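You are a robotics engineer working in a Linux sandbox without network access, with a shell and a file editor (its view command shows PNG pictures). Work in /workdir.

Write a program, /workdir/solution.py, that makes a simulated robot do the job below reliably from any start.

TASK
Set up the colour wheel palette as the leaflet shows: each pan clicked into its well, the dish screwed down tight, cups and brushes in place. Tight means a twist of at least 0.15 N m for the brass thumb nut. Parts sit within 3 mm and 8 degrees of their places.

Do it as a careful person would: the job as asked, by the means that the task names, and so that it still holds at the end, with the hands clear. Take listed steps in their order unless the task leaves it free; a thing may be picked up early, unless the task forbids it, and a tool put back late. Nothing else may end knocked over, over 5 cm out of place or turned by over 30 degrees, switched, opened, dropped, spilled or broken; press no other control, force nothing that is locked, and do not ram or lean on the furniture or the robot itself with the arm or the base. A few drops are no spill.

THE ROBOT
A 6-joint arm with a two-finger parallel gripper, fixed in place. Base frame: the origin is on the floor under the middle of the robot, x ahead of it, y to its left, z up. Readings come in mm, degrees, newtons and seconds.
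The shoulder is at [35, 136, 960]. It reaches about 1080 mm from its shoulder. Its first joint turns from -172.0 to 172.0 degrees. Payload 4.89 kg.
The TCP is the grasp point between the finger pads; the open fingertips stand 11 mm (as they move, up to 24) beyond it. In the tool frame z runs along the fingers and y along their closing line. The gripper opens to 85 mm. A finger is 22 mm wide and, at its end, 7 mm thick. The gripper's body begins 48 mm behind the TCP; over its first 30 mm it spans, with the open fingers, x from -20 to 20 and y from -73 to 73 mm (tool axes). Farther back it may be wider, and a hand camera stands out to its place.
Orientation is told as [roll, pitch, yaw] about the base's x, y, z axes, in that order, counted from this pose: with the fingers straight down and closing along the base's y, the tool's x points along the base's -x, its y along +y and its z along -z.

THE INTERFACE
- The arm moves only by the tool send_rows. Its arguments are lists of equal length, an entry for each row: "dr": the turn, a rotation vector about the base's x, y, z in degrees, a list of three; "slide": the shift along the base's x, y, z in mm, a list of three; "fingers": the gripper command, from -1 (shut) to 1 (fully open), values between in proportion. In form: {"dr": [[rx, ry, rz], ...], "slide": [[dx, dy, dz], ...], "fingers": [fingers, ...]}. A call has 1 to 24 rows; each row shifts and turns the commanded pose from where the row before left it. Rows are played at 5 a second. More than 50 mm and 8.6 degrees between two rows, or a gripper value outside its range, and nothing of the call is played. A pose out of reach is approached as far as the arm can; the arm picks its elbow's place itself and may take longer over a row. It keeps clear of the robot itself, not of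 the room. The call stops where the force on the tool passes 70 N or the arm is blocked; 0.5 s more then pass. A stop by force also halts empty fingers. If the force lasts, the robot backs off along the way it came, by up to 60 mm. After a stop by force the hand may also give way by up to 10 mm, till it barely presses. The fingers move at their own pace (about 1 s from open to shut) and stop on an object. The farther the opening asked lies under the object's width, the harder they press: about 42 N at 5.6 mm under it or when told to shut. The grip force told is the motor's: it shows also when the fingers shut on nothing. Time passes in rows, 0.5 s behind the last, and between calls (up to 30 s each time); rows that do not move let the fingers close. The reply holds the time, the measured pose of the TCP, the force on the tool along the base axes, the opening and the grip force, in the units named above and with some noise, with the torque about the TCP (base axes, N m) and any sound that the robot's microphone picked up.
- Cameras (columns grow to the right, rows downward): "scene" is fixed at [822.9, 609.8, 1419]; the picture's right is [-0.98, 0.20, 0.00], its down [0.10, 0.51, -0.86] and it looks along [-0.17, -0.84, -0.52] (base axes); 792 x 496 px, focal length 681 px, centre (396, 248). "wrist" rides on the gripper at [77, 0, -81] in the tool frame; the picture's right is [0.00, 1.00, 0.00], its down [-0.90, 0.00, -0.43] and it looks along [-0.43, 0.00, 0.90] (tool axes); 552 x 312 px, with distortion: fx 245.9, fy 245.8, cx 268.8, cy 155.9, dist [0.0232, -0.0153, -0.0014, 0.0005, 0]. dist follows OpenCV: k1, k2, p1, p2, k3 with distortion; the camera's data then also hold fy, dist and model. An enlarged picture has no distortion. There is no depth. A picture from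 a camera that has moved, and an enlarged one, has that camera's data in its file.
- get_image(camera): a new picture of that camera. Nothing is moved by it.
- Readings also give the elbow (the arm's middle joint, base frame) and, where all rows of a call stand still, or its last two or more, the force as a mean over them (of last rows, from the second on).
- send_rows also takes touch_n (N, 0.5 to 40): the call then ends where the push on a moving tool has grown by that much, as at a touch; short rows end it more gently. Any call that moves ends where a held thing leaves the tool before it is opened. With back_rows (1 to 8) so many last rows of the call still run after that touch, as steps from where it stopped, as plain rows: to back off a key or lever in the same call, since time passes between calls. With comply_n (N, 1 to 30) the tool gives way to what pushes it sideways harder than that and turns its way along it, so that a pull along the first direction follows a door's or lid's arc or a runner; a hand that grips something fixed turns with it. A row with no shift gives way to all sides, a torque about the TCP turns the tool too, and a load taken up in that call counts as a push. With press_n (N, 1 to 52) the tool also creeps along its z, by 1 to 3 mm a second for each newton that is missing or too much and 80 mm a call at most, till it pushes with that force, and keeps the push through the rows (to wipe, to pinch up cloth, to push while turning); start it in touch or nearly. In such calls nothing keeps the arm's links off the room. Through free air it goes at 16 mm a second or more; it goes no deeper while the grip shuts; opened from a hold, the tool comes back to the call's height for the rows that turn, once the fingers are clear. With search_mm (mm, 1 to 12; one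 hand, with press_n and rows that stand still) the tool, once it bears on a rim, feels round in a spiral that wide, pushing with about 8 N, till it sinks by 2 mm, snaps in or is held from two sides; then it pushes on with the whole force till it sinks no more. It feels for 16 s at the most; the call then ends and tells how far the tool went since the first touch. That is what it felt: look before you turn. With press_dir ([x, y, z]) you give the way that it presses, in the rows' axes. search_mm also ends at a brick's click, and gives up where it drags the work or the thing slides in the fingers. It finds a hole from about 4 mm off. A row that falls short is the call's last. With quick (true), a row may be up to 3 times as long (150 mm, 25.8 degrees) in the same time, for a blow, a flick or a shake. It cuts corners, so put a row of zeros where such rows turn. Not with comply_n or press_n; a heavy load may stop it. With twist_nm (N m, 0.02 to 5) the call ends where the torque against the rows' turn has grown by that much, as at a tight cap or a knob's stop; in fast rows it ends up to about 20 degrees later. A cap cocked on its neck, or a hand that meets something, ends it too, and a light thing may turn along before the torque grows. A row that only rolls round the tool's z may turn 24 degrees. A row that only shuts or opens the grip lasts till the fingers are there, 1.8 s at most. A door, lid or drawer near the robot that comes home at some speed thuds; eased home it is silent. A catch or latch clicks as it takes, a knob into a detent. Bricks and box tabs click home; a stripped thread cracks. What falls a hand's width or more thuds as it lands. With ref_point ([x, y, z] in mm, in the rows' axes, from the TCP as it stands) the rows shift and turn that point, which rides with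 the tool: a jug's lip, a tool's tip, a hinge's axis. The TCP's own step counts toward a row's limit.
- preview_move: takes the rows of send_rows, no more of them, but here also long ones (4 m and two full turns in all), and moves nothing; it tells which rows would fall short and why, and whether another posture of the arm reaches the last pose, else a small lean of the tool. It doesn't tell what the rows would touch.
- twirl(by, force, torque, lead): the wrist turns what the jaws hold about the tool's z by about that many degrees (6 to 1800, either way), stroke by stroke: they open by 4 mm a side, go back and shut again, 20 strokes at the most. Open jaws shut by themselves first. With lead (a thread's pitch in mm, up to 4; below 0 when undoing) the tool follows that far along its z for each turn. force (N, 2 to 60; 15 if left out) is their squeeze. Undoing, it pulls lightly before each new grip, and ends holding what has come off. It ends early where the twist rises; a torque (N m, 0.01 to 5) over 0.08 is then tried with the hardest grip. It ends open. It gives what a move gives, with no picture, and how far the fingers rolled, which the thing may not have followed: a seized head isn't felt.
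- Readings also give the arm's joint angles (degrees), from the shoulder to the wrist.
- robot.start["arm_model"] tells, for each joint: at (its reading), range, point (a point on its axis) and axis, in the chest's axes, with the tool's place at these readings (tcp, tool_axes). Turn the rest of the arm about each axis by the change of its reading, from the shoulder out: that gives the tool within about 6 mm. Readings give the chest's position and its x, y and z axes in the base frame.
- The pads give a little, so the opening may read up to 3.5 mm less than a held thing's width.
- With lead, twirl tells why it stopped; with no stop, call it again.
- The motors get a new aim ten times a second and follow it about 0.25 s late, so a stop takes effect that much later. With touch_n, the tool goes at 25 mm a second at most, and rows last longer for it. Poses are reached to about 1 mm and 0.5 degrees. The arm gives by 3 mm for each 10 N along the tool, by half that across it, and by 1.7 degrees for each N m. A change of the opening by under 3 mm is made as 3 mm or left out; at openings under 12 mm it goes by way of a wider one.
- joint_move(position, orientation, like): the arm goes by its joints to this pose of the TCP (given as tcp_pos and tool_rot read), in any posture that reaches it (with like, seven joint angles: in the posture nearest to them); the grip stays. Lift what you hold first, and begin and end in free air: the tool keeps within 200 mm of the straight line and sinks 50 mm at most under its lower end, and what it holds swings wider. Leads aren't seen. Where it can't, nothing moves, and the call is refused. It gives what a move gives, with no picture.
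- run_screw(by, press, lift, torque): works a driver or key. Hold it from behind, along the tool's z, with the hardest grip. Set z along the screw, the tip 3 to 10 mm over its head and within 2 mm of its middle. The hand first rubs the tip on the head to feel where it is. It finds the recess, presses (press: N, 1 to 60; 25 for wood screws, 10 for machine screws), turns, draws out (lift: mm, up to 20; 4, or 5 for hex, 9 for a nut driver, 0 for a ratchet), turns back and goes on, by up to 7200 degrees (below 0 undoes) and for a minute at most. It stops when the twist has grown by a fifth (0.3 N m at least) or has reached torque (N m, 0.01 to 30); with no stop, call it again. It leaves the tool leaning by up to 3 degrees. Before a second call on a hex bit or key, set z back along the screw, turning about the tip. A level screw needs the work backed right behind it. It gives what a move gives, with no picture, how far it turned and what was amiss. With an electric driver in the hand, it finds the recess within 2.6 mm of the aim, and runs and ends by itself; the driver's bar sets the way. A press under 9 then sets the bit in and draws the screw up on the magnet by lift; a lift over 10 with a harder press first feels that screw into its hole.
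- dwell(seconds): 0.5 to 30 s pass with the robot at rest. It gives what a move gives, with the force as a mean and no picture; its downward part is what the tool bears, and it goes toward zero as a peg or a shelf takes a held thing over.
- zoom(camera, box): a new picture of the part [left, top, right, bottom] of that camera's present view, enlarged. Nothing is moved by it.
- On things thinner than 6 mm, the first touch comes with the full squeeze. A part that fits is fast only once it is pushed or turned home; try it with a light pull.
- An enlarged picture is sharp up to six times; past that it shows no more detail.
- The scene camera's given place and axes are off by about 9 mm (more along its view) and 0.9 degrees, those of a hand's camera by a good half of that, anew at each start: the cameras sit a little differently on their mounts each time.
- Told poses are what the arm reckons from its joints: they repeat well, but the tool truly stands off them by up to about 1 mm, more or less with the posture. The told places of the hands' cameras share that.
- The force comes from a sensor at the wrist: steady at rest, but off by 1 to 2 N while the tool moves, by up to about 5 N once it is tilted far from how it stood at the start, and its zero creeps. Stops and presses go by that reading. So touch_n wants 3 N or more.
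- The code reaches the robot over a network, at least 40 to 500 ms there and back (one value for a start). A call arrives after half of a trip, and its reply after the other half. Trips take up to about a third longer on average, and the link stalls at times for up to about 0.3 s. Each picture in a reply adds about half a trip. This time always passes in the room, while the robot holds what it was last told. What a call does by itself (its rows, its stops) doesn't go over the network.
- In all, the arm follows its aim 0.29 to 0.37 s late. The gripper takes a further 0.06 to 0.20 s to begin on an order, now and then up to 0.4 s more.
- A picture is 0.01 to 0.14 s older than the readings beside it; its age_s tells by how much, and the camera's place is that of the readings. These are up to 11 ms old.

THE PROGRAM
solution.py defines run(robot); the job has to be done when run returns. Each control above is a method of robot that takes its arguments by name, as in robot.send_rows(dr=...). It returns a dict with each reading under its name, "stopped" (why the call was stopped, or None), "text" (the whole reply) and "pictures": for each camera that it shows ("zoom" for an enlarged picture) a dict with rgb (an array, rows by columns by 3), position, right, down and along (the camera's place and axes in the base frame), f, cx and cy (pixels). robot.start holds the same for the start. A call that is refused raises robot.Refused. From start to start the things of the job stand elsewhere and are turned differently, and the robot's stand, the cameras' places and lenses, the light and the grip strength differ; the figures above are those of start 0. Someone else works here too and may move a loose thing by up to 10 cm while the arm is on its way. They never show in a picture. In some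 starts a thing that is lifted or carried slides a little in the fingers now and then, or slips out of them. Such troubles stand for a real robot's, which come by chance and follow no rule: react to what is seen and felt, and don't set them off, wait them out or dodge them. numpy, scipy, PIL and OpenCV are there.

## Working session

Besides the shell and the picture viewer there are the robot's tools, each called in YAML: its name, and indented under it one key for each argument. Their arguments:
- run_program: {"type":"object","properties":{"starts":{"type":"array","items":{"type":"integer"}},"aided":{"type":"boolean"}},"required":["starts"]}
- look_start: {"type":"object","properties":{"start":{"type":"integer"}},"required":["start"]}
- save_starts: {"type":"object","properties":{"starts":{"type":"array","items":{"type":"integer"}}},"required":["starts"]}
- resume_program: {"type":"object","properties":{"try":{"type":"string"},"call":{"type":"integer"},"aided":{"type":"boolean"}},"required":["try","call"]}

Start 0 reads:
t: 0.0
tcp_pos: [515.0, 220.5, 1007.4]
tool_rot: [-0.1, 0.0, -0.1]
ft_force: [0.0, 0.0, 0.0]
wrist_torque: [0.0, 0.0, 0.0]
width: 85.1
grasp_force: 0.1
joint angles: [10.5, 2.7, 0.0, 107.5, 110.2, 90.1, 10.6]
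elbow: [77.7, 9.9, 1385.0]
chest position: [-0.1, -0.2, 959.9]
chest axes: [[1.0, -0.0002, 0.0], [0.0002, 1.0, 0.0], [0.0, 0.0, 1.0]]
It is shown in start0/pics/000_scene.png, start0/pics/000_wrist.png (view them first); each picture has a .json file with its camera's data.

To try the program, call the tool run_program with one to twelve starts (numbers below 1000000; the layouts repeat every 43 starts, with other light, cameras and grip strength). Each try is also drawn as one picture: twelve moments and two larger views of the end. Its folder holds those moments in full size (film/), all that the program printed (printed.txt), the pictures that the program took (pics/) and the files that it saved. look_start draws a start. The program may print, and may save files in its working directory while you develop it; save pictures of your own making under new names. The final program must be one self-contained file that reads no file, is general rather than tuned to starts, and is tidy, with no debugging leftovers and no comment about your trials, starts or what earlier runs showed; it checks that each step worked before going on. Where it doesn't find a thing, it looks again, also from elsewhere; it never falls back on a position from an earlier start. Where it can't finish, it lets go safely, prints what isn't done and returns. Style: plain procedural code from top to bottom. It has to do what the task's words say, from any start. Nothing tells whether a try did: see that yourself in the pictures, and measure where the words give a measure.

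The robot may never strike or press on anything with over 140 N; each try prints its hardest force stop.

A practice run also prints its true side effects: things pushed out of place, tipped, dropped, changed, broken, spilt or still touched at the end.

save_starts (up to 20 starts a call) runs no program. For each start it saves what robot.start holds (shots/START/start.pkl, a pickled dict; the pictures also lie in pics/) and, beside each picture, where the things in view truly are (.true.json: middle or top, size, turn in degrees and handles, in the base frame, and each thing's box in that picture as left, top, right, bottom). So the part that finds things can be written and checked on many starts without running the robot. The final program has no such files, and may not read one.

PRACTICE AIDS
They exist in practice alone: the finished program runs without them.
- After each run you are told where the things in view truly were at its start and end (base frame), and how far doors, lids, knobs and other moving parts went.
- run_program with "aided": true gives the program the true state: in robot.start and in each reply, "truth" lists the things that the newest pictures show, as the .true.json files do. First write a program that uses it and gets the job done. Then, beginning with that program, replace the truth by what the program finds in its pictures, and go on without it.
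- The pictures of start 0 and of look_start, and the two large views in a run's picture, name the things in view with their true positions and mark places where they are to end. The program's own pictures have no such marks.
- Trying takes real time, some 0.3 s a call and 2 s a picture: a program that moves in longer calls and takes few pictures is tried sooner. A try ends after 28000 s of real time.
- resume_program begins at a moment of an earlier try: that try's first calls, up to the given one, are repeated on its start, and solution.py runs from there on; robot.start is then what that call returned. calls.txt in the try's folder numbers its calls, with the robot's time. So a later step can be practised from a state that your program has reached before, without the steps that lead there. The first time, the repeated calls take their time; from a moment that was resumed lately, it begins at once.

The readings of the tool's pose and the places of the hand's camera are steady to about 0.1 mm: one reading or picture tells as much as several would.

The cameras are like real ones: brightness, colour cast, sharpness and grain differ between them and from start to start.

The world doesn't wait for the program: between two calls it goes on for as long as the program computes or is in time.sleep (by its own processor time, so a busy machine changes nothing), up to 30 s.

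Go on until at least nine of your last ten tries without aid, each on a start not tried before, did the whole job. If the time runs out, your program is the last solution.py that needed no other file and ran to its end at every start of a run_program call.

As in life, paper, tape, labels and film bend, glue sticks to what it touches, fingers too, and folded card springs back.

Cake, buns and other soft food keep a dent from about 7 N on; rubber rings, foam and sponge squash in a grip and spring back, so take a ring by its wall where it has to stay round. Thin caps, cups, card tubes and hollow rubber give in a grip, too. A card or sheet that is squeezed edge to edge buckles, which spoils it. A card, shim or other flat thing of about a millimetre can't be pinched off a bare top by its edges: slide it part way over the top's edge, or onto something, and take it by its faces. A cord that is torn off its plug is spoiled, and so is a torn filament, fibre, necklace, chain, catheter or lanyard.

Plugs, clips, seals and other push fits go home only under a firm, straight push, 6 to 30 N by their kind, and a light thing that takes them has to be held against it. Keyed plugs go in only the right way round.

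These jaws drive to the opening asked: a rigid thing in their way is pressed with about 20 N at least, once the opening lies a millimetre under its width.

```bash
cd /workdir; ls -laR . | head -50; cat start0/pics/*.json; nproc; free -g; python3 -V
```

```text
.:
total 16
drwxr-xr-x  4 agent agent 4096 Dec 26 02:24 .
drwxr-xr-x 22 root  root  4096 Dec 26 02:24 ..
drwxr-xr-x  2 agent agent 4096 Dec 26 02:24 pics
drwxr-xr-x  3 agent agent 4096 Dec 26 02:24 start0

./pics:
total 8
drwxr-xr-x 2 agent agent 4096 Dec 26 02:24 .
drwxr-xr-x 4 agent agent 4096 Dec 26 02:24 ..

./start0:
total 12
drwxr-xr-x 3 agent agent 4096 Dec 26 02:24 .
drwxr-xr-x 4 agent agent 4096 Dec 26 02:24 ..
drwxr-xr-x 2 agent agent 4096 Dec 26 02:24 pics

./start0/pics:
total 768
drwxr-xr-x 2 agent agent   4096 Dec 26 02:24 .
drwxr-xr-x 3 agent agent   4096 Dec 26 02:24 ..
-rw-r--r-- 1 agent agent    195 Jan  1  1970 000_scene.json
-rw-r--r-- 1 agent agent 547580 Jan  1  1970 000_scene.png
-rw-r--r-- 1 agent agent    274 Jan  1  1970 000_wrist.json
-rw-r--r-- 1 agent agent 217902 Jan  1  1970 000_wrist.png
{"position": [822.9, 609.8, 1419.0], "right": [-0.9803, 0.1975, 0.0], "down": [0.102, 0.5062, -0.8563], "along": [-0.1691, -0.8395, -0.5164], "f": 681.4, "cx": 396.0, "cy": 248.0, "age_s": 0.088}{"position": [438.6, 221.5, 1087.9], "right": [0.0019, 1.0, -0.0006], "down": [0.9023, -0.0014, 0.4311], "along": [0.4311, -0.0013, -0.9023], "f": 245.9, "cx": 268.8, "cy": 155.9, "fy": 245.8, "dist": [0.0232, -0.0153, -0.0014, 0.0005, 0], "model": "radial", "age_s": 0.025}2
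               total        used        free      shared  buff/cache   available
Mem:               3           0           3           0           0           3
Swap:              0           0           0
Python 3.13.15
```

View /workdir/start0/pics/000_scene.png

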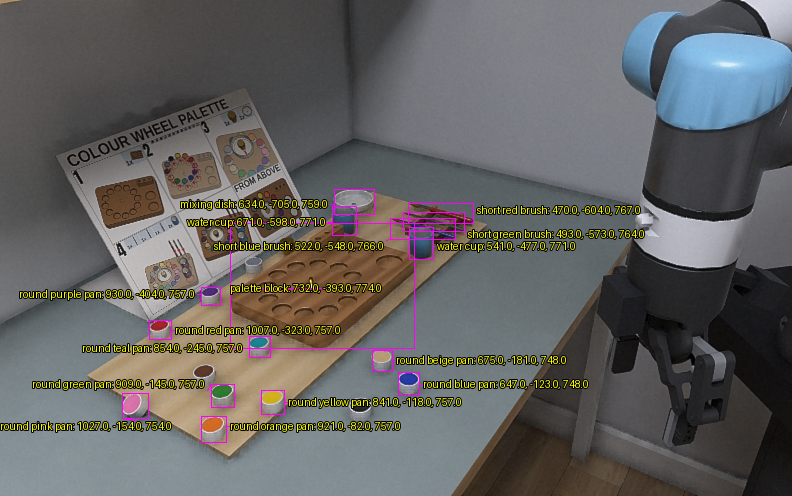

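View /workdir/start0/pics/000_wrist.png

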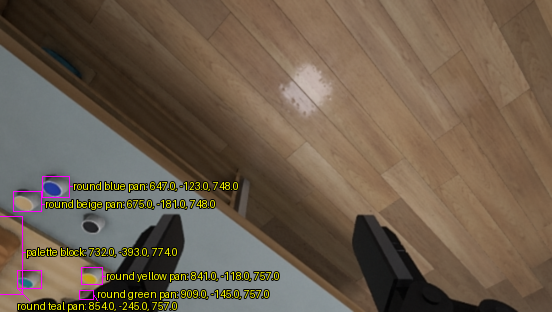

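save_starts:
  starts: [0,1,2,3,4,5,6,7,8,9,10,11,12,13,14,15,16,17,18,19]

```text
shots/0: start.pkl, pics/000_scene.true.json, pics/000_wrist.true.json
shots/1: start.pkl, pics/000_scene.true.json, pics/000_wrist.true.json
shots/2: start.pkl, pics/000_scene.true.json, pics/000_wrist.true.json
shots/3: start.pkl, pics/000_scene.true.json, pics/000_wrist.true.json
shots/4: start.pkl, pics/000_scene.true.json, pics/000_wrist.true.json
shots/5: start.pkl, pics/000_scene.true.json, pics/000_wrist.true.json
shots/6: start.pkl, pics/000_scene.true.json, pics/000_wrist.true.json
shots/7: start.pkl, pics/000_scene.true.json, pics/000_wrist.true.json
shots/8: start.pkl, pics/000_scene.true.json, pics/000_wrist.true.json
shots/9: start.pkl, pics/000_scene.true.json, pics/000_wrist.true.json
shots/10: start.pkl, pics/000_scene.true.json, pics/000_wrist.true.json
shots/11: start.pkl, pics/000_scene.true.json, pics/000_wrist.true.json
shots/12: start.pkl, pics/000_scene.true.json, pics/000_wrist.true.json
shots/13: start.pkl, pics/000_scene.true.json, pics/000_wrist.true.json
shots/14: start.pkl, pics/000_scene.true.json, pics/000_wrist.true.json
shots/15: start.pkl, pics/000_scene.true.json, pics/000_wrist.true.json
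shots/16: start.pkl, pics/000_scene.true.json, pics/000_wrist.true.json
shots/17: start.pkl, pics/000_scene.true.json, pics/000_wrist.true.json
shots/18: start.pkl, pics/000_scene.true.json, pics/000_wrist.true.json
shots/19: start.pkl, pics/000_scene.true.json, pics/000_wrist.true.json
```

look_start:
  start: 1

```text
t: 0.0
tcp_pos: [393.0, -279.0, 1084.5]
tool_rot: [0.0, -0.1, -0.1]
ft_force: [0.0, 0.0, 0.0]
wrist_torque: [0.0, 0.0, 0.0]
width: 85.1
grasp_force: 0.0
joint angles: [-58.0, -10.3, 0.0, 107.8, 97.6, 89.9, -57.9]
elbow: [26.0, 67.8, 1377.8]
chest position: [-0.0, 0.0, 960.0]
chest axes: [[1.0, 0.0, 0.0], [0.0, 1.0, 0.0], [0.0, 0.0, 1.0]]
pictures: runs/002_start1/pics/000_scene.png, runs/002_start1/pics/000_wrist.png
```

```bash
cd /workdir; ls -R shots/0 runs; cat shots/0/pics/000_scene.true.json; echo; python3 -c "
import pickle
d=pickle.load(open('shots/0/start.pkl','rb'))
for k,v in d.items():
    if k=='pictures':
        for c,p in v.items(): print(c,{a:(b if a!='rgb' else b.shape) for a,b in p.items()})
    else: print(k,v)
"
```

```text
runs:
002_start1

runs/002_start1:
pics

runs/002_start1/pics:
000_scene.json
000_scene.png
000_wrist.json
000_wrist.png

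shots/0:
pics
start.pkl

shots/0/pics:
000_scene.json
000_scene.png
000_scene.true.json
000_wrist.json
000_wrist.png
000_wrist.true.json
{"time_s": 0.0, "things": [{"name": "palette block", "centre": [732.0, -393.0, 774.0], "size": [284.0, 204.0, 50.0], "yaw": -135.0, "tilt": 0, "foot_top_z": [749.0, 799.0], "box": [230, 223, 414, 348]}, {"name": "mixing dish", "centre": [634.0, -705.0, 759.0], "size": [86.0, 86.0, 20.0], "yaw": 132.0, "tilt": 0, "foot_top_z": [749.0, 769.0], "box": [334, 189, 374, 214]}, {"name": "water cup", "centre": [541.0, -477.0, 771.0], "size": [46.0, 46.0, 45.0], "yaw": -135.0, "tilt": 0, "foot_top_z": [749.0, 794.0], "box": [409, 227, 433, 259]}, {"name": "water cup", "centre": [671.0, -598.0, 771.0], "size": [46.0, 46.0, 45.0], "yaw": 154.0, "tilt": 0, "foot_top_z": [749.0, 794.0], "box": [332, 206, 356, 235]}, {"name": "short red brush", "centre": [470.0, -604.0, 767.0], "size": [10.0, 10.0, 155.0], "yaw": -135.0, "tilt": 90, "foot_top_z": [762.0, 772.0], "box": [408, 203, 473, 223]}, {"name": "short blue brush", "centre": [522.0, -548.0, 766.0], "size": [8.0, 8.0, 149.0], "yaw": -135.0, "tilt": 90, "foot_top_z": [762.0, 770.0], "box": [390, 218, 455, 239]}, {"name": "short green brush", "centre": [493.0, -573.0, 764.0], "size": [6.0, 6.0, 143.0], "yaw": -135.0, "tilt": 90, "foot_top_z": [761.0, 767.0], "box": [403, 212, 464, 231]}, {"name": "round yellow pan", "centre": [841.0, -118.0, 757.0], "size": [30.0, 30.0, 17.0], "yaw": -129.0, "tilt": 0, "foot_top_z": [749.0, 766.0], "box": [261, 390, 284, 414]}, {"name": "round orange pan", "centre": [921.0, -82.0, 757.0], "size": [30.0, 30.0, 17.0], "yaw": 38.0, "tilt": 0, "foot_top_z": [749.0, 766.0], "box": [201, 416, 226, 442]}, {"name": "round red pan", "centre": [1007.0, -323.0, 757.0], "size":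 [30.0, 30.0, 17.0], "yaw": -128.0, "tilt": 0, "foot_top_z": [749.0, 766.0], "box": [149, 320, 171, 339]}, {"name": "round pink pan", "centre": [1027.0, -154.0, 754.0], "size": [30.0, 30.0, 17.0], "yaw": -146.0, "tilt": 32, "foot_top_z": [738.0, 771.0], "box": [122, 393, 148, 418]}, {"name": "round purple pan", "centre": [930.0, -404.0, 757.0], "size": [30.0, 30.0, 17.0], "yaw": 8.0, "tilt": 0, "foot_top_z": [749.0, 766.0], "box": [201, 287, 220, 305]}, {"name": "round blue pan", "centre": [647.0, -123.0, 748.0], "size": [30.0, 30.0, 17.0], "yaw": -35.0, "tilt": 0, "foot_top_z": [740.0, 757.0], "box": [398, 372, 419, 395]}, {"name": "round teal pan", "centre": [854.0, -245.0, 757.0], "size": [30.0, 30.0, 17.0], "yaw": -135.0, "tilt": 0, "foot_top_z": [749.0, 766.0], "box": [249, 336, 270, 357]}, {"name": "round green pan", "centre": [909.0, -145.0, 757.0], "size": [30.0, 30.0, 17.0], "yaw": 22.0, "tilt": 0, "foot_top_z": [749.0, 766.0], "box": [211, 384, 234, 407]}, {"name": "round beige pan", "centre": [675.0, -181.0, 748.0], "size": [30.0, 30.0, 17.0], "yaw": -57.0, "tilt": 0, "foot_top_z": [740.0, 757.0], "box": [372, 350, 392, 371]}]}
stopped None
text t: 0.0
tcp_pos: [515.0, 220.5, 1007.4]
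tool_rot: [-0.1, 0.0, -0.1]
ft_force: [0.0, 0.0, 0.0]
wrist_torque: [0.0, 0.0, 0.0]
width: 85.1
grasp_force: 0.1
joint angles: [10.5, 2.7, 0.0, 107.5, 110.2, 90.1, 10.6]
elbow: [77.7, 9.9, 1385.0]
chest position: [-0.1, -0.2, 959.9]
chest axes: [[1.0, -0.0002, 0.0], [0.0002, 1.0, 0.0], [0.0, 0.0, 1.0]]
t 0.0
tcp_pos [515.0, 220.5, 1007.4]
tool_rot [-0.1, 0.0, -0.1]
ft_force [0.0, 0.0, 0.0]
wrist_torque [0.0, 0.0, 0.0]
width 85.1
grasp_force 0.1
joint angles [10.5, 2.7, 0.0, 107.5, 110.2, 90.1, 10.6]
elbow [77.7, 9.9, 1385.0]
chest position [-0.1, -0.2, 959.9]
chest axes [[1.0, -0.0002, 0.0], [0.0002, 1.0, 0.0], [0.0, 0.0, 1.0]]
scene {'position': array([ 822.9,  609.8, 1419. ]), 'right': array([-0.9803,  0.1975,  0.    ]), 'down': array([ 0.102 ,  0.5062, -0.8563]), 'along': array([-0.1691, -0.8395, -0.5164]), 'f': 681.4, 'cx': 396.0, 'cy': 248.0, 'age_s': 0.088, 'rgb': (496, 792, 3)}
wrist {'position': array([ 438.6,  221.5, 1087.9]), 'right': array([ 1.9e-03,  1.0e+00, -6.0e-04]), 'down': array([ 0.9023, -0.0014,  0.4311]), 'along': array([ 0.4311, -0.0013, -0.9023]), 'f': 245.9, 'cx': 268.8, 'cy': 155.9, 'fy': 245.8, 'dist': array([ 0.0232, -0.0153, -0.0014,  0.0005,  0.    ]), 'model': 'radial', 'age_s': 0.025, 'rgb': (312, 552, 3)}
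arm_model {'at': [10.54, 2.66, 0.0, 107.52, 110.2, 90.07, 10.6], 'range': [[-170.0, 170.0], [-95.0, 112.0], [0.0, 0.0], [2.0, 164.0], [-66.0, 273.0], [-170.0, 170.0], [-175.0, 175.0]], 'point': [[60.0, 0.0, 0.0], [34.8, 135.7, 0.0], [34.8, 135.7, 0.0], [78.1, 10.5, 424.5], [439.8, 77.8, 289.4], [416.6, 202.6, 289.4], [515.0, 220.8, 189.4]], 'axis': [[0.0, 0.0, 1.0], [-0.1829, 0.9831, 0.0], [0.0, 0.0, 0.0], [-0.1829, 0.9831, 0.0], [0.1829, -0.9831, 0.0], [-0.9831, -0.1829, -0.0004], [0.0006, -0.0012, -1.0]], 'slides': [False, False, False, False, False, False, False], 'tcp': [515.1, 220.6, 47.3], 'tool_axes': [[-1.0, 0.0011, -0.0006], [0.0011, 1.0, -0.0012], [0.0006, -0.0012, -1.0]]}
```

View /workdir/runs/002_start1/pics/000_scene.png

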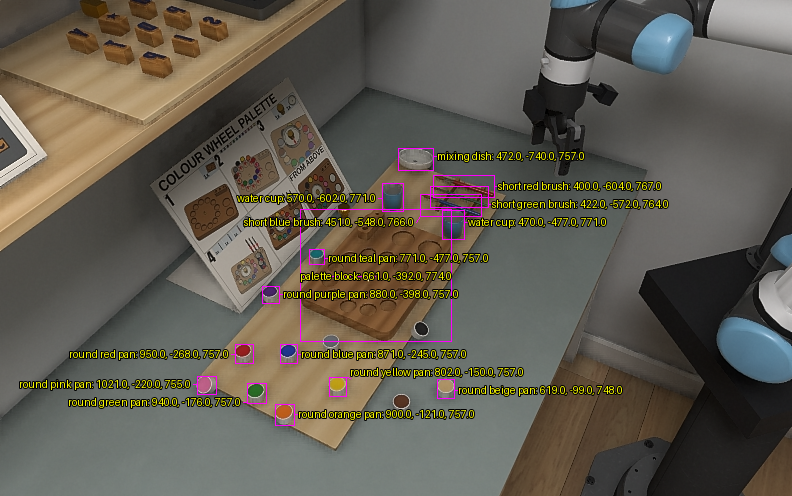

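save_starts:
  starts: [20,21,22,23,24,25,26,27,28,29,30]

```text
shots/20: start.pkl, pics/000_scene.true.json, pics/000_wrist.true.json
shots/21: start.pkl, pics/000_scene.true.json, pics/000_wrist.true.json
shots/22: start.pkl, pics/000_scene.true.json, pics/000_wrist.true.json
shots/23: start.pkl, pics/000_scene.true.json, pics/000_wrist.true.json
shots/24: start.pkl, pics/000_scene.true.json, pics/000_wrist.true.json
shots/25: start.pkl, pics/000_scene.true.json, pics/000_wrist.true.json
shots/26: start.pkl, pics/000_scene.true.json, pics/000_wrist.true.json
shots/27: start.pkl, pics/000_scene.true.json, pics/000_wrist.true.json
shots/28: start.pkl, pics/000_scene.true.json, pics/000_wrist.true.json
shots/29: start.pkl, pics/000_scene.true.json, pics/000_wrist.true.json
shots/30: start.pkl, pics/000_scene.true.json, pics/000_wrist.true.json
```

```bash
cd /workdir; mkdir -p tmp; cat > tmp/mont.py <<'E'
import sys,pickle,numpy as np,cv2
from PIL import Image
def load(s): return pickle.load(open(f'shots/{s}/start.pkl','rb'))
for k,rg in enumerate([range(0,6),range(6,12),range(12,18)]):
    ims=[load(s)['pictures']['scene']['rgb'].copy() for s in rg]
    for s,i in zip(rg,ims): cv2.putText(i,str(s),(5,20),0,0.7,(255,255,0),2)
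    Image.fromarray(np.vstack([np.hstack(ims[i:i+2]) for i in (0,2,4)])).save(f'tmp/m{k}.png')
E
python3 tmp/mont.py
python3 - <<'E'
import json,pickle
for s in range(20):
    d=pickle.load(open(f'/workdir/shots/{s}/start.pkl','rb'))
    t=json.load(open(f'/workdir/shots/{s}/pics/000_scene.true.json'))['things']
    p=[x for x in t if x['name']=='palette block']
    print(s,d['tcp_pos'],d['arm_model']['point'][1],d['chest position'],d['pictures']['scene']['position'],d['pictures']['scene']['f'],[(x['centre'],x['size'],x['yaw']) for x in p],len(t))
E
```

```text
0 [515.0, 220.5, 1007.4] [34.8, 135.7, 0.0] [-0.1, -0.2, 959.9] [ 822.9  609.8 1419. ] 681.4 [([732.0, -393.0, 774.0], [284.0, 204.0, 50.0], -135.0)] 16
1 [393.0, -279.0, 1084.5] [177.0, 73.2, 0.0] [-0.0, 0.0, 960.0] [ 901.4  546.8 1781.8] 681.4 [([661.0, -392.0, 774.0], [284.0, 204.0, 50.0], -135.0)] 16
2 [555.1, 75.6, 1014.9] [76.3, 137.0, 0.0] [0.1, -0.1, 960.1] [1061.5  395.4 1465.1] 589.9 [([696.0, -357.0, 774.0], [284.0, 204.0, 50.0], -135.0)] 16
3 [384.8, -388.4, 1038.2] [185.5, 57.4, 0.0] [-0.1, 0.0, 960.0] [ 579.7  615.8 1469.3] 681.4 [([661.0, -322.0, 774.0], [284.0, 204.0, 50.0], -135.0)] 16
4 [572.1, 165.2, 1074.7] [51.7, 137.7, 0.0] [0.1, 0.1, 959.7] [ 963.7  731.1 1744.2] 681.4 [([696.0, -357.0, 774.0], [284.0, 204.0, 50.0], -135.0)] 16
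5 [489.4, -202.0, 1074.9] [151.6, 103.3, 0.0] [-0.1, 0.2, 960.1] [1050.5  395.2 1387.7] 586.0 [([661.0, -322.0, 774.0], [284.0, 204.0, 50.0], -135.0)] 16
6 [338.6, -402.1, 1036.3] [190.6, 44.6, 0.0] [0.1, 0.1, 959.9] [ 931.4  291.1 1549.1] 556.8 [([697.0, -428.0, 774.0], [284.0, 204.0, 50.0], -135.0)] 16
7 [500.5, -1.2, 1017.5] [102.4, 131.3, 0.0] [-0.0, 0.1, 959.9] [  98.7  618.6 1690.7] 650.5 [([595.0, 240.0, 774.0], [284.0, 204.0, 50.0], -90.0)] 16
8 [219.3, -506.7, 1100.7] [197.8, 6.9, 0.0] [-0.0, -0.1, 959.9] [ 578.7  474.4 1500.2] 599.4 [([626.0, -357.0, 774.0], [284.0, 204.0, 50.0], -135.0)] 16
9 [254.2, -444.1, 1025.9] [196.8, 18.2, 0.0] [0.2, -0.1, 960.1] [ 793.7  417.8 1556.8] 607.5 [([767.0, -286.0, 774.0], [284.0, 204.0, 50.0], -135.0)] 16
10 [214.8, 449.9, 1049.1] [-52.6, 79.8, 0.0] [0.1, 0.0, 960.0] [ 254.4  940.  1601.1] 597.7 [([645.0, 290.0, 774.0], [284.0, 204.0, 50.0], -90.0)] 16
11 [120.5, 438.4, 1053.5] [-64.6, 59.4, 0.0] [0.0, -0.1, 960.1] [ 191.4  852.2 1694.9] 602.7 [([645.0, 290.0, 774.0], [284.0, 204.0, 50.0], -90.0)] 16
12 [344.1, -469.5, 1028.0] [192.0, 40.4, 0.0] [0.0, -0.1, 960.0] [1009.   508.2 1413.6] 557.3 [([732.0, -251.0, 774.0], [284.0, 204.0, 50.0], -135.0)] 16
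13 [523.0, 201.6, 1026.5] [40.4, 136.6, 0.0] [0.2, 0.1, 960.0] [ 811.8  582.4 1449.3] 681.4 [([732.0, -393.0, 774.0], [284.0, 204.0, 50.0], -135.0)] 16
14 [168.5, -423.6, 1087.2] [197.7, -8.4, 0.0] [-0.1, -0.0, 960.1] [ 821.   462.  1515.6] 623.5 [([661.0, -393.0, 774.0], [284.0, 204.0, 50.0], -135.0)] 16
15 [547.2, 121.0, 1070.7] [63.7, 137.9, 0.0] [0.1, -0.1, 960.1] [ 257.5 1259.9 1610. ] 681.4 [([645.0, 190.0, 774.0], [284.0, 204.0, 50.0], -90.0)] 16
16 [553.7, 85.5, 1027.9] [73.6, 137.3, 0.0] [-0.1, -0.0, 960.1] [ 688.7  547.7 1927.3] 681.4 [([696.0, -357.0, 774.0], [284.0, 204.0, 50.0], -135.0)] 16
17 [377.7, -301.0, 1021.9] [181.1, 66.2, 0.0] [-0.0, 0.0, 960.1] [ 822.   493.5 1444.2] 565.4 [([697.0, -357.0, 774.0], [284.0, 204.0, 50.0], -135.0)] 16
18 [500.9, 263.0, 1089.6] [22.7, 132.9, 0.0] [-0.2, -0.0, 960.1] [ -60.   834.5 1440.4] 631.1 [([653.0, 222.0, 774.0], [284.0, 204.0, 50.0], -90.0)] 16
19 [560.8, 160.2, 1020.1] [52.8, 137.8, 0.0] [0.1, -0.0, 959.9] [ 875.1  648.  1871.7] 681.4 [([732.0, -393.0, 774.0], [284.0, 204.0, 50.0], -135.0)] 16
```

View /workdir/tmp/m0.png

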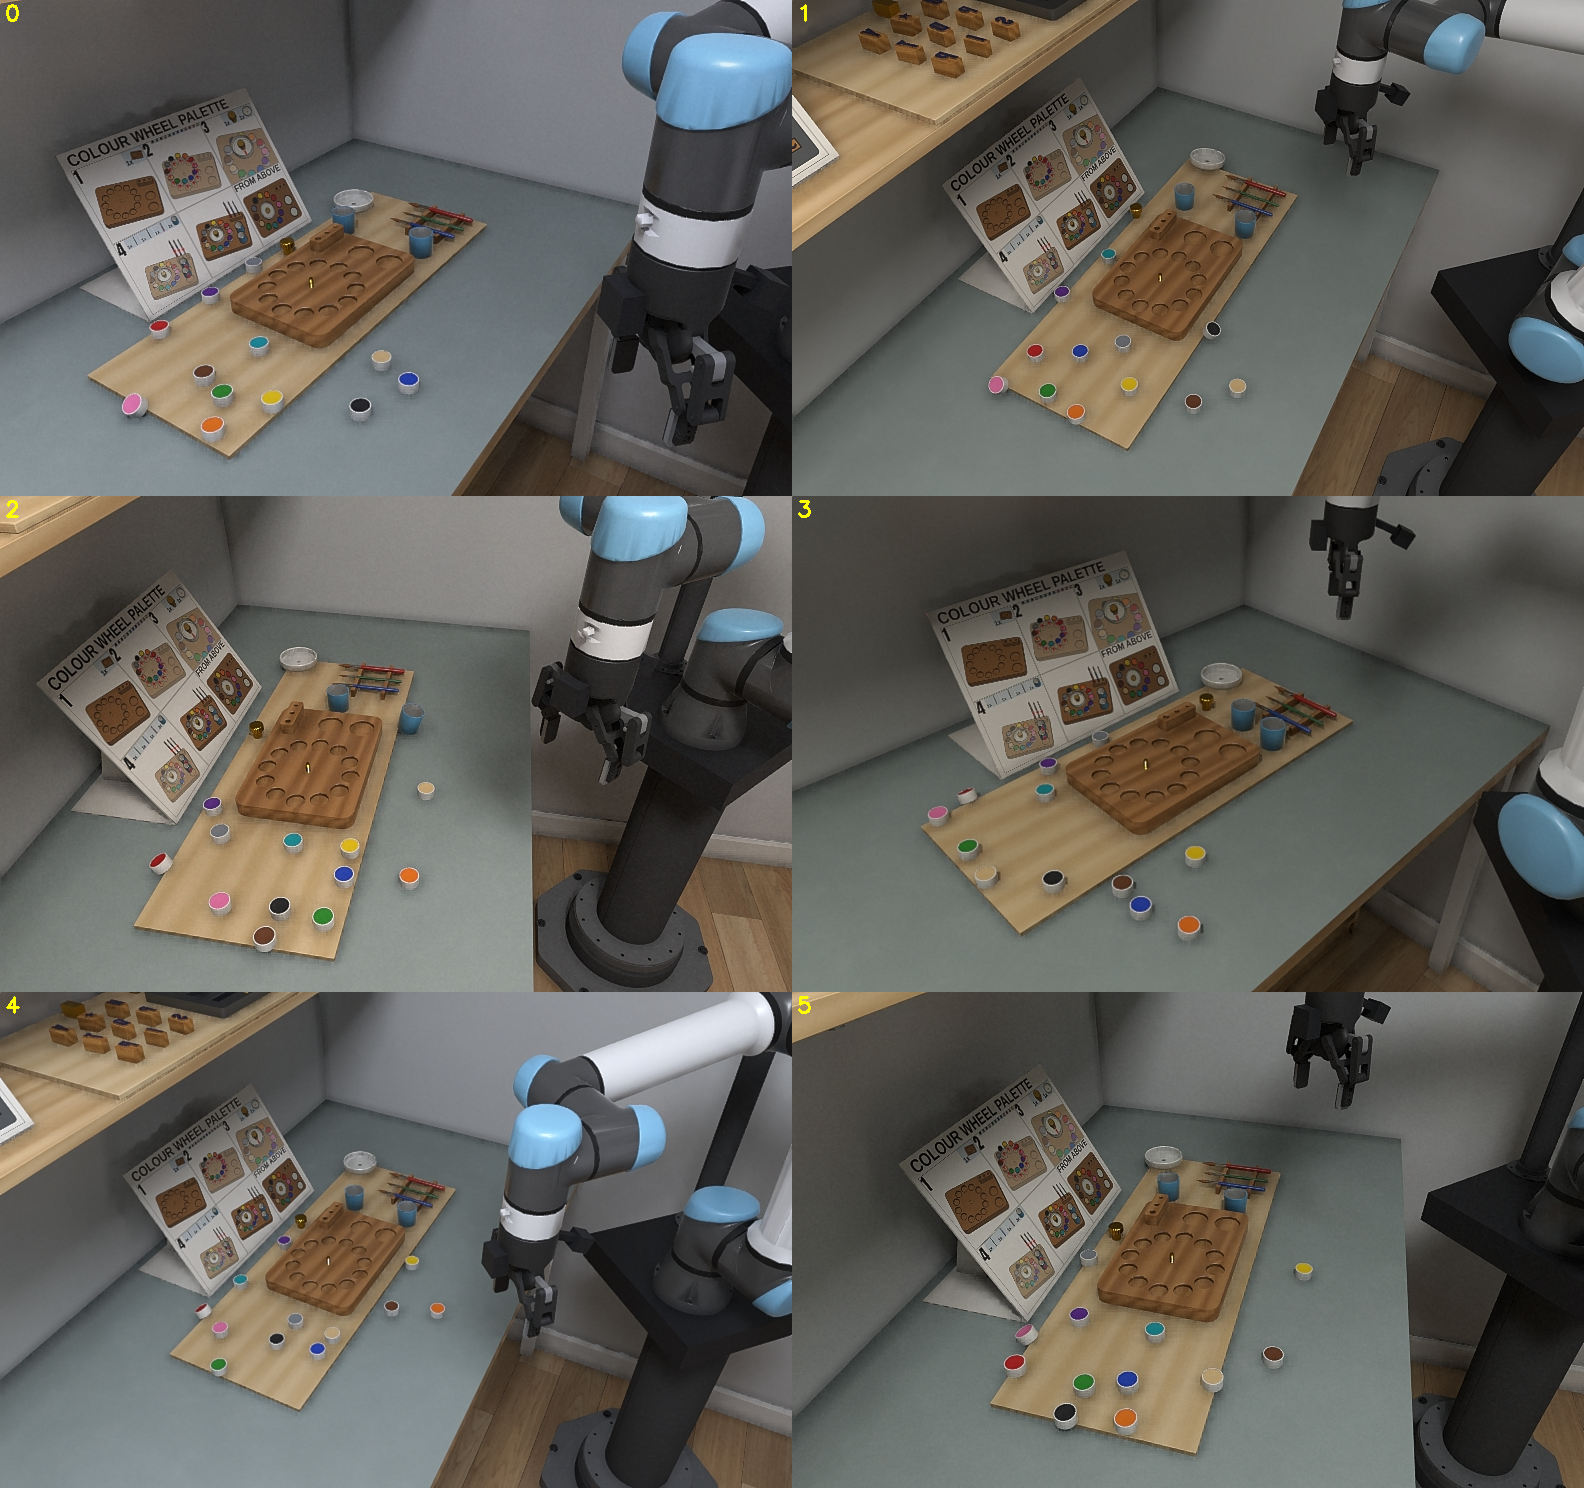

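View /workdir/tmp/m1.png

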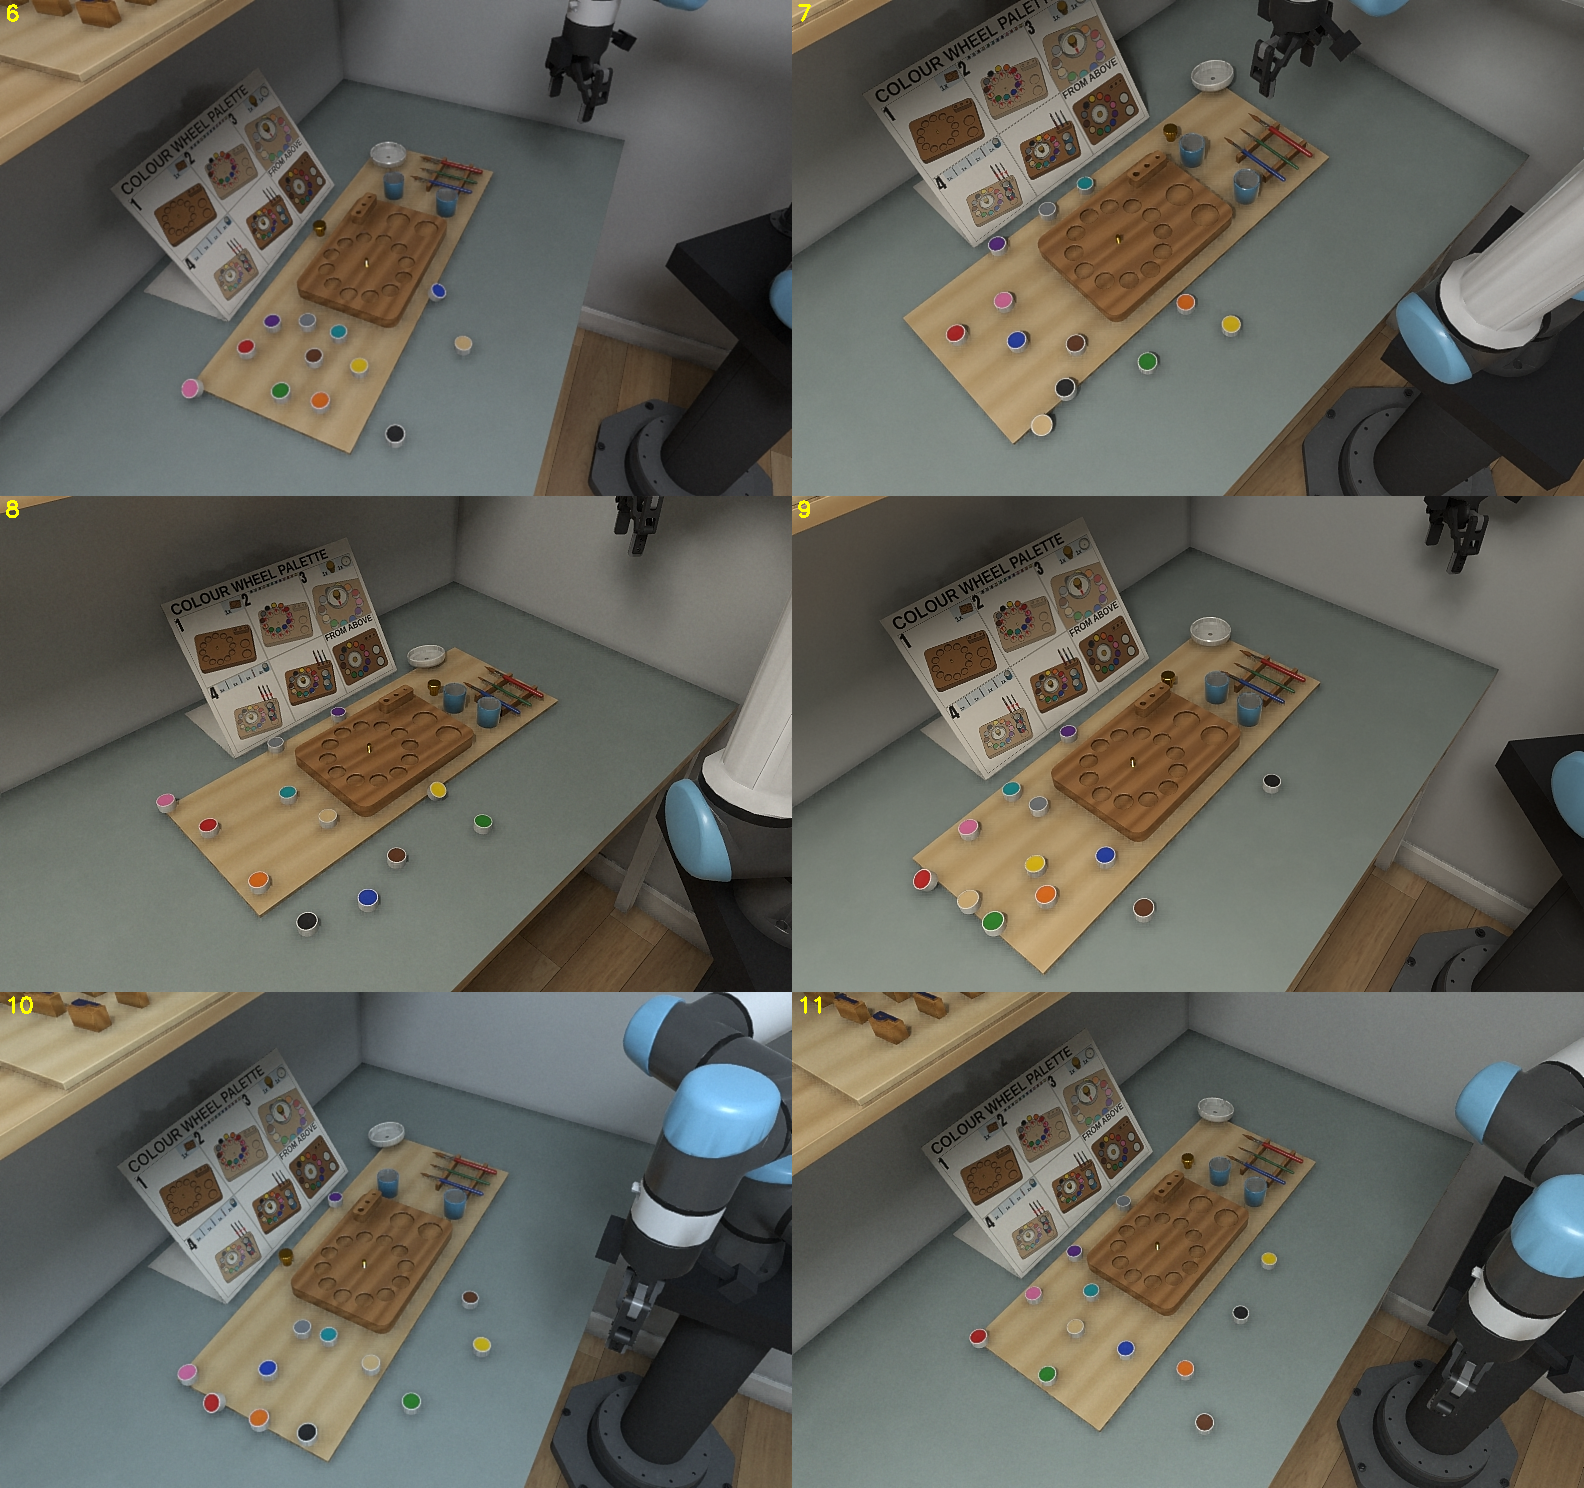

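```bash
cd /workdir; python3 - <<'E'
import json,pickle,numpy as np,collections
D=collections.defaultdict(list)
for s in range(31):
    d=pickle.load(open(f'/workdir/shots/{s}/start.pkl','rb'))
    t=json.load(open(f'/workdir/shots/{s}/pics/000_scene.true.json'))['things']
    t2=json.load(open(f'/workdir/shots/{s}/pics/000_wrist.true.json'))['things']
    names={x['name'] for x in t}
    t+= [x for x in t2 if x['name'] not in names]
    p=[x for x in t if x['name']=='palette block'][0]
    a=np.radians(p['yaw']);R=np.array([[np.cos(a),-np.sin(a)],[np.sin(a),np.cos(a)]])
    b=R.T@(-np.array(p['centre'][:2])+[60,0])
    print(s,p['centre'],p['yaw'],'base in pal',b.round(), 'far', max(np.hypot(x['centre'][0]-60,x['centre'][1]) for x in t).round(), d['arm_model']['point'][0])
    for x in t:
        q=R.T@(np.array(x['centre'][:2])-p['centre'][:2])
        D[x['name']].append((s,*q.round(),x['centre'][2],x['tilt'],(x['yaw']-p['yaw']+180)%360-180,x['size']))
for k,v in D.items():
    a=np.array([r[1:6] for r in v],float)
    print(k,len(v),v[0][-1],'min',a.min(0),'max',a.max(0),'tilts',sorted([int(r[4]) for r in v if 0<r[4]<89]))
for k in ['mixing dish','short red brush','short green brush','short blue brush']:
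    print(k,[tuple(int(z) for z in r[:6]) for r in D[k]])
E
```

```text
0 [732.0, -393.0, 774.0] -135.0 base in pal [ 197. -753.] far 1001.0 [60.0, 0.0, 0.0]
1 [661.0, -392.0, 774.0] -135.0 base in pal [ 148. -702.] far 986.0 [60.0, 0.0, 0.0]
2 [696.0, -357.0, 774.0] -135.0 base in pal [ 197. -702.] far 987.0 [60.0, 0.0, 0.0]
3 [661.0, -322.0, 774.0] -135.0 base in pal [ 197. -653.] far 967.0 [60.0, 0.0, 0.0]
4 [696.0, -357.0, 774.0] -135.0 base in pal [ 197. -702.] far 980.0 [60.0, 0.0, 0.0]
5 [661.0, -322.0, 774.0] -135.0 base in pal [ 197. -653.] far 951.0 [60.0, 0.0, 0.0]
6 [697.0, -428.0, 774.0] -135.0 base in pal [ 148. -753.] far 1044.0 [60.0, 0.0, 0.0]
7 [595.0, 240.0, 774.0] -90.0 base in pal [ 240. -535.] far 826.0 [60.0, 0.0, 0.0]
8 [626.0, -357.0, 774.0] -135.0 base in pal [ 148. -653.] far 957.0 [60.0, 0.0, 0.0]
9 [767.0, -286.0, 774.0] -135.0 base in pal [ 298. -702.] far 1056.0 [60.0, 0.0, 0.0]
10 [645.0, 290.0, 774.0] -90.0 base in pal [ 290. -585.] far 975.0 [60.0, 0.0, 0.0]
11 [645.0, 290.0, 774.0] -90.0 base in pal [ 290. -585.] far 984.0 [60.0, 0.0, 0.0]
12 [732.0, -251.0, 774.0] -135.0 base in pal [ 298. -653.] far 1016.0 [60.0, 0.0, 0.0]
13 [732.0, -393.0, 774.0] -135.0 base in pal [ 197. -753.] far 1054.0 [60.0, 0.0, 0.0]
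14 [661.0, -393.0, 774.0] -135.0 base in pal [ 147. -703.] far 1004.0 [60.0, 0.0, 0.0]
15 [645.0, 190.0, 774.0] -90.0 base in pal [ 190. -585.] far 893.0 [60.0, 0.0, 0.0]
16 [696.0, -357.0, 774.0] -135.0 base in pal [ 197. -702.] far 1033.0 [60.0, 0.0, 0.0]
17 [697.0, -357.0, 774.0] -135.0 base in pal [ 198. -703.] far 1007.0 [60.0, 0.0, 0.0]
18 [653.0, 222.0, 774.0] -90.0 base in pal [ 222. -593.] far 930.0 [60.0, 0.0, 0.0]
19 [732.0, -393.0, 774.0] -135.0 base in pal [ 197. -753.] far 1049.0 [60.0, 0.0, 0.0]
20 [661.0, -392.0, 774.0] -135.0 base in pal [ 148. -702.] far 951.0 [60.0, 0.0, 0.0]
21 [661.0, -322.0, 774.0] -135.0 base in pal [ 197. -653.] far 987.0 [60.0, 0.0, 0.0]
22 [645.0, 140.0, 774.0] -90.0 base in pal [ 140. -585.] far 881.0 [60.0, 0.0, 0.0]
23 [595.0, 290.0, 774.0] -90.0 base in pal [ 290. -535.] far 961.0 [60.0, 0.0, 0.0]
24 [595.0, 140.0, 774.0] -90.0 base in pal [ 140. -535.] far 833.0 [60.0, 0.0, 0.0]
25 [661.0, -463.0, 774.0] -135.0 base in pal [  98. -752.] far 1032.0 [60.0, 0.0, 0.0]
26 [661.0, -393.0, 774.0] -135.0 base in pal [ 147. -703.] far 971.0 [60.0, 0.0, 0.0]
27 [803.0, -322.0, 774.0] -135.0 base in pal [ 298. -753.] far 1037.0 [60.0, 0.0, 0.0]
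28 [595.0, 340.0, 774.0] -90.0 base in pal [ 340. -535.] far 953.0 [60.0, 0.0, 0.0]
29 [696.0, -357.0, 774.0] -135.0 base in pal [ 197. -702.] far 1009.0 [60.0, 0.0, 0.0]
30 [645.0, 290.0, 774.0] -90.0 base in pal [ 290. -585.] far 929.0 [60.0, 0.0, 0.0]
palette block 31 [284.0, 204.0, 50.0] min [  0.   0. 774.   0.   0.] max [  0.   0. 774.   0.   0.] tilts []
mixing dish 31 [86.0, 86.0, 20.0] min [ 251.  112.  757.    0. -146.] max [380. 170. 759.  13. 142.] tilts [11, 11, 11, 12, 12, 12, 12, 13, 13, 13, 13]
water cup 62 [46.0, 46.0, 45.0] min [ 151. -204.  762.    0. -178.] max [217. 146. 771.  13. 176.] tilts [13]
short red brush 31 [10.0, 10.0, 155.0] min [334. -36. 767.  90.   0.] max [334. -35. 767.  90.   0.] tilts []
short blue brush 31 [8.0, 8.0, 149.0] min [257. -39. 766.  90.   0.] max [259. -37. 766.  90.   0.] tilts []
short green brush 31 [6.0, 6.0, 143.0] min [296. -42. 764.  90.   0.] max [296. -41. 764.  90.   0.] tilts []
round yellow pan 31 [30.0, 30.0, 17.0] min [-300. -254.  748.    0. -175.] max [ 75.  -6. 757.  30. 163.] tilts [26, 27, 28, 30]
round orange pan 31 [30.0, 30.0, 17.0] min [-368. -291.  748.    0. -176.] max [-36.  25. 757.  30. 177.] tilts [30]
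round red pan 31 [30.0, 30.0, 17.0] min [-381.  -44.  753.    0. -168.] max [-244.  170.  757.   37.  165.] tilts [24, 25, 26, 26, 27, 27, 27, 27, 27, 28, 29, 30, 30, 32, 34, 34, 37, 37]
round pink pan 31 [30.0, 30.0, 17.0] min [-380.   -7.  754.    0. -174.] max [-240.  170.  757.   39.  172.] tilts [26, 26, 26, 27, 31, 31, 32, 32, 35, 35, 36, 39]
round purple pan 31 [30.0, 30.0, 17.0] min [-217.   93.  757.    0. -180.] max [105. 159. 757.   0. 150.] tilts []
round blue pan 31 [30.0, 30.0, 17.0] min [-363. -269.  748.    0. -175.] max [-19.  46. 757.  32. 149.] tilts [27, 28, 29, 32]
round teal pan 31 [30.0, 30.0, 17.0] min [-205.  -18.  757.    0. -170.] max [ 28. 156. 757.   0. 153.] tilts []
round green pan 31 [30.0, 30.0, 17.0] min [-366. -242.  748.    0. -169.] max [ -6.  49. 757.  26. 173.] tilts [25, 26]
round beige pan 31 [30.0, 30.0, 17.0] min [-365. -245.  748.    0. -179.] max [ 69.  28. 757.  27. 175.] tilts [26, 27]
mixing dish [(0, 290, 151, 759, 0, -93), (1, 380, 112, 757, 11, 72), (2, 352, 140, 759, 0, 142), (3, 295, 152, 759, 0, 94), (4, 350, 134, 759, 0, -54), (5, 346, 136, 759, 0, -32), (6, 318, 116, 759, 0, -29), (7, 367, 167, 758, 12, 23), (8, 282, 168, 758, 12, 20), (9, 354, 131, 759, 0, 106), (10, 353, 170, 757, 11, 39), (11, 377, 143, 758, 12, -24), (12, 251, 121, 759, 0, 93), (13, 334, 127, 759, 0, -51), (14, 325, 156, 759, 0, 127), (15, 318, 134, 759, 0, 59), (16, 305, 139, 759, 0, 20), (17, 338, 129, 759, 0, -30), (18, 332, 114, 759, 0, 114), (19, 360, 163, 758, 13, 31), (20, 347, 118, 759, 0, 55), (21, 342, 163, 758, 13, -97), (22, 290, 112, 759, 0, 0), (23, 311, 162, 759, 13, -128), (24, 371, 161, 758, 12, 16), (25, 337, 122, 759, 0, 26), (26, 361, 133, 759, 0, 22), (27, 284, 162, 759, 13, -146), (28, 303, 170, 757, 11, -16), (29, 323, 146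, 759, 0, -10), (30, 290, 112, 759, 0, 0)]
short red brush [(0, 334, -36, 767, 90, 0), (1, 334, -35, 767, 90, 0), (2, 334, -35, 767, 90, 0), (3, 334, -35, 767, 90, 0), (4, 334, -35, 767, 90, 0), (5, 334, -35, 767, 90, 0), (6, 334, -36, 767, 90, 0), (7, 334, -35, 767, 90, 0), (8, 334, -35, 767, 90, 0), (9, 334, -35, 767, 90, 0), (10, 334, -36, 767, 90, 0), (11, 334, -36, 767, 90, 0), (12, 334, -35, 767, 90, 0), (13, 334, -36, 767, 90, 0), (14, 334, -35, 767, 90, 0), (15, 334, -35, 767, 90, 0), (16, 334, -35, 767, 90, 0), (17, 334, -36, 767, 90, 0), (18, 334, -36, 767, 90, 0), (19, 334, -36, 767, 90, 0), (20, 334, -35, 767, 90, 0), (21, 334, -35, 767, 90, 0), (22, 334, -35, 767, 90, 0), (23, 334, -36, 767, 90, 0), (24, 334, -36, 767, 90, 0), (25, 334, -35, 767, 90, 0), (26, 334, -35, 767, 90, 0), (27, 334, -36, 767, 90, 0), (28, 334, -36, 767, 90, 0), (29, 334, -35, 767, 90, 0), (30, 334, -36, 767, 90, 0)]
short green brush [(0, 296, -42, 764, 90, 0), (1, 296, -42, 764, 90, 0), (2, 296, -41, 764, 90, 0), (3, 296, -42, 764, 90, 0), (4, 296, -41, 764, 90, 0), (5, 296, -42, 764, 90, 0), (6, 296, -42, 764, 90, 0), (7, 296, -41, 764, 90, 0), (8, 296, -42, 764, 90, 0), (9, 296, -41, 764, 90, 0), (10, 296, -42, 764, 90, 0), (11, 296, -42, 764, 90, 0), (12, 296, -42, 764, 90, 0), (13, 296, -42, 764, 90, 0), (14, 296, -42, 764, 90, 0), (15, 296, -41, 764, 90, 0), (16, 296, -41, 764, 90, 0), (17, 296, -42, 764, 90, 0), (18, 296, -42, 764, 90, 0), (19, 296, -42, 764, 90, 0), (20, 296, -42, 764, 90, 0), (21, 296, -42, 764, 90, 0), (22, 296, -41, 764, 90, 0), (23, 296, -42, 764, 90, 0), (24, 296, -42, 764, 90, 0), (25, 296, -42, 764, 90, 0), (26, 296, -42, 764, 90, 0), (27, 296, -42, 764, 90, 0), (28, 296, -42, 764, 90, 0), (29, 296, -41, 764, 90, 0), (30, 296, -42, 764, 90, 0)]
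short blue brush [(0, 258, -39, 766, 90, 0), (1, 259, -38, 766, 90, 0), (2, 257, -38, 766, 90, 0), (3, 258, -39, 766, 90, 0), (4, 257, -38, 766, 90, 0), (5, 258, -39, 766, 90, 0), (6, 258, -39, 766, 90, 0), (7, 258, -38, 766, 90, 0), (8, 258, -39, 766, 90, 0), (9, 258, -37, 766, 90, 0), (10, 258, -39, 766, 90, 0), (11, 258, -39, 766, 90, 0), (12, 258, -39, 766, 90, 0), (13, 258, -39, 766, 90, 0), (14, 258, -39, 766, 90, 0), (15, 258, -38, 766, 90, 0), (16, 257, -38, 766, 90, 0), (17, 258, -39, 766, 90, 0), (18, 258, -39, 766, 90, 0), (19, 258, -39, 766, 90, 0), (20, 259, -38, 766, 90, 0), (21, 258, -39, 766, 90, 0), (22, 258, -38, 766, 90, 0), (23, 258, -39, 766, 90, 0), (24, 258, -39, 766, 90, 0), (25, 258, -39, 766, 90, 0), (26, 258, -39, 766, 90, 0), (27, 258, -39, 766, 90, 0), (28, 258, -39, 766, 90, 0), (29, 257, -38, 766, 90, 0), (30, 258, -39, 766, 90, 0)]
```

```bash
cd /workdir; cat > solution.py <<'E'
import numpy as np
def run(robot):
    for box in ([50,80,320,330],[170,170,315,270],[100,215,245,315],[140,120,290,210],[220,210,420,350],[270,215,370,280],[320,180,490,270],[90,340,300,460]):
        r=robot.zoom(camera='scene',box=box)
        p=r['pictures']['zoom']
        print(box,{k:(v if k!='rgb' else v.shape) for k,v in p.items()}, list(r.keys()), r['text'])
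E
```

```text
(no output)
```

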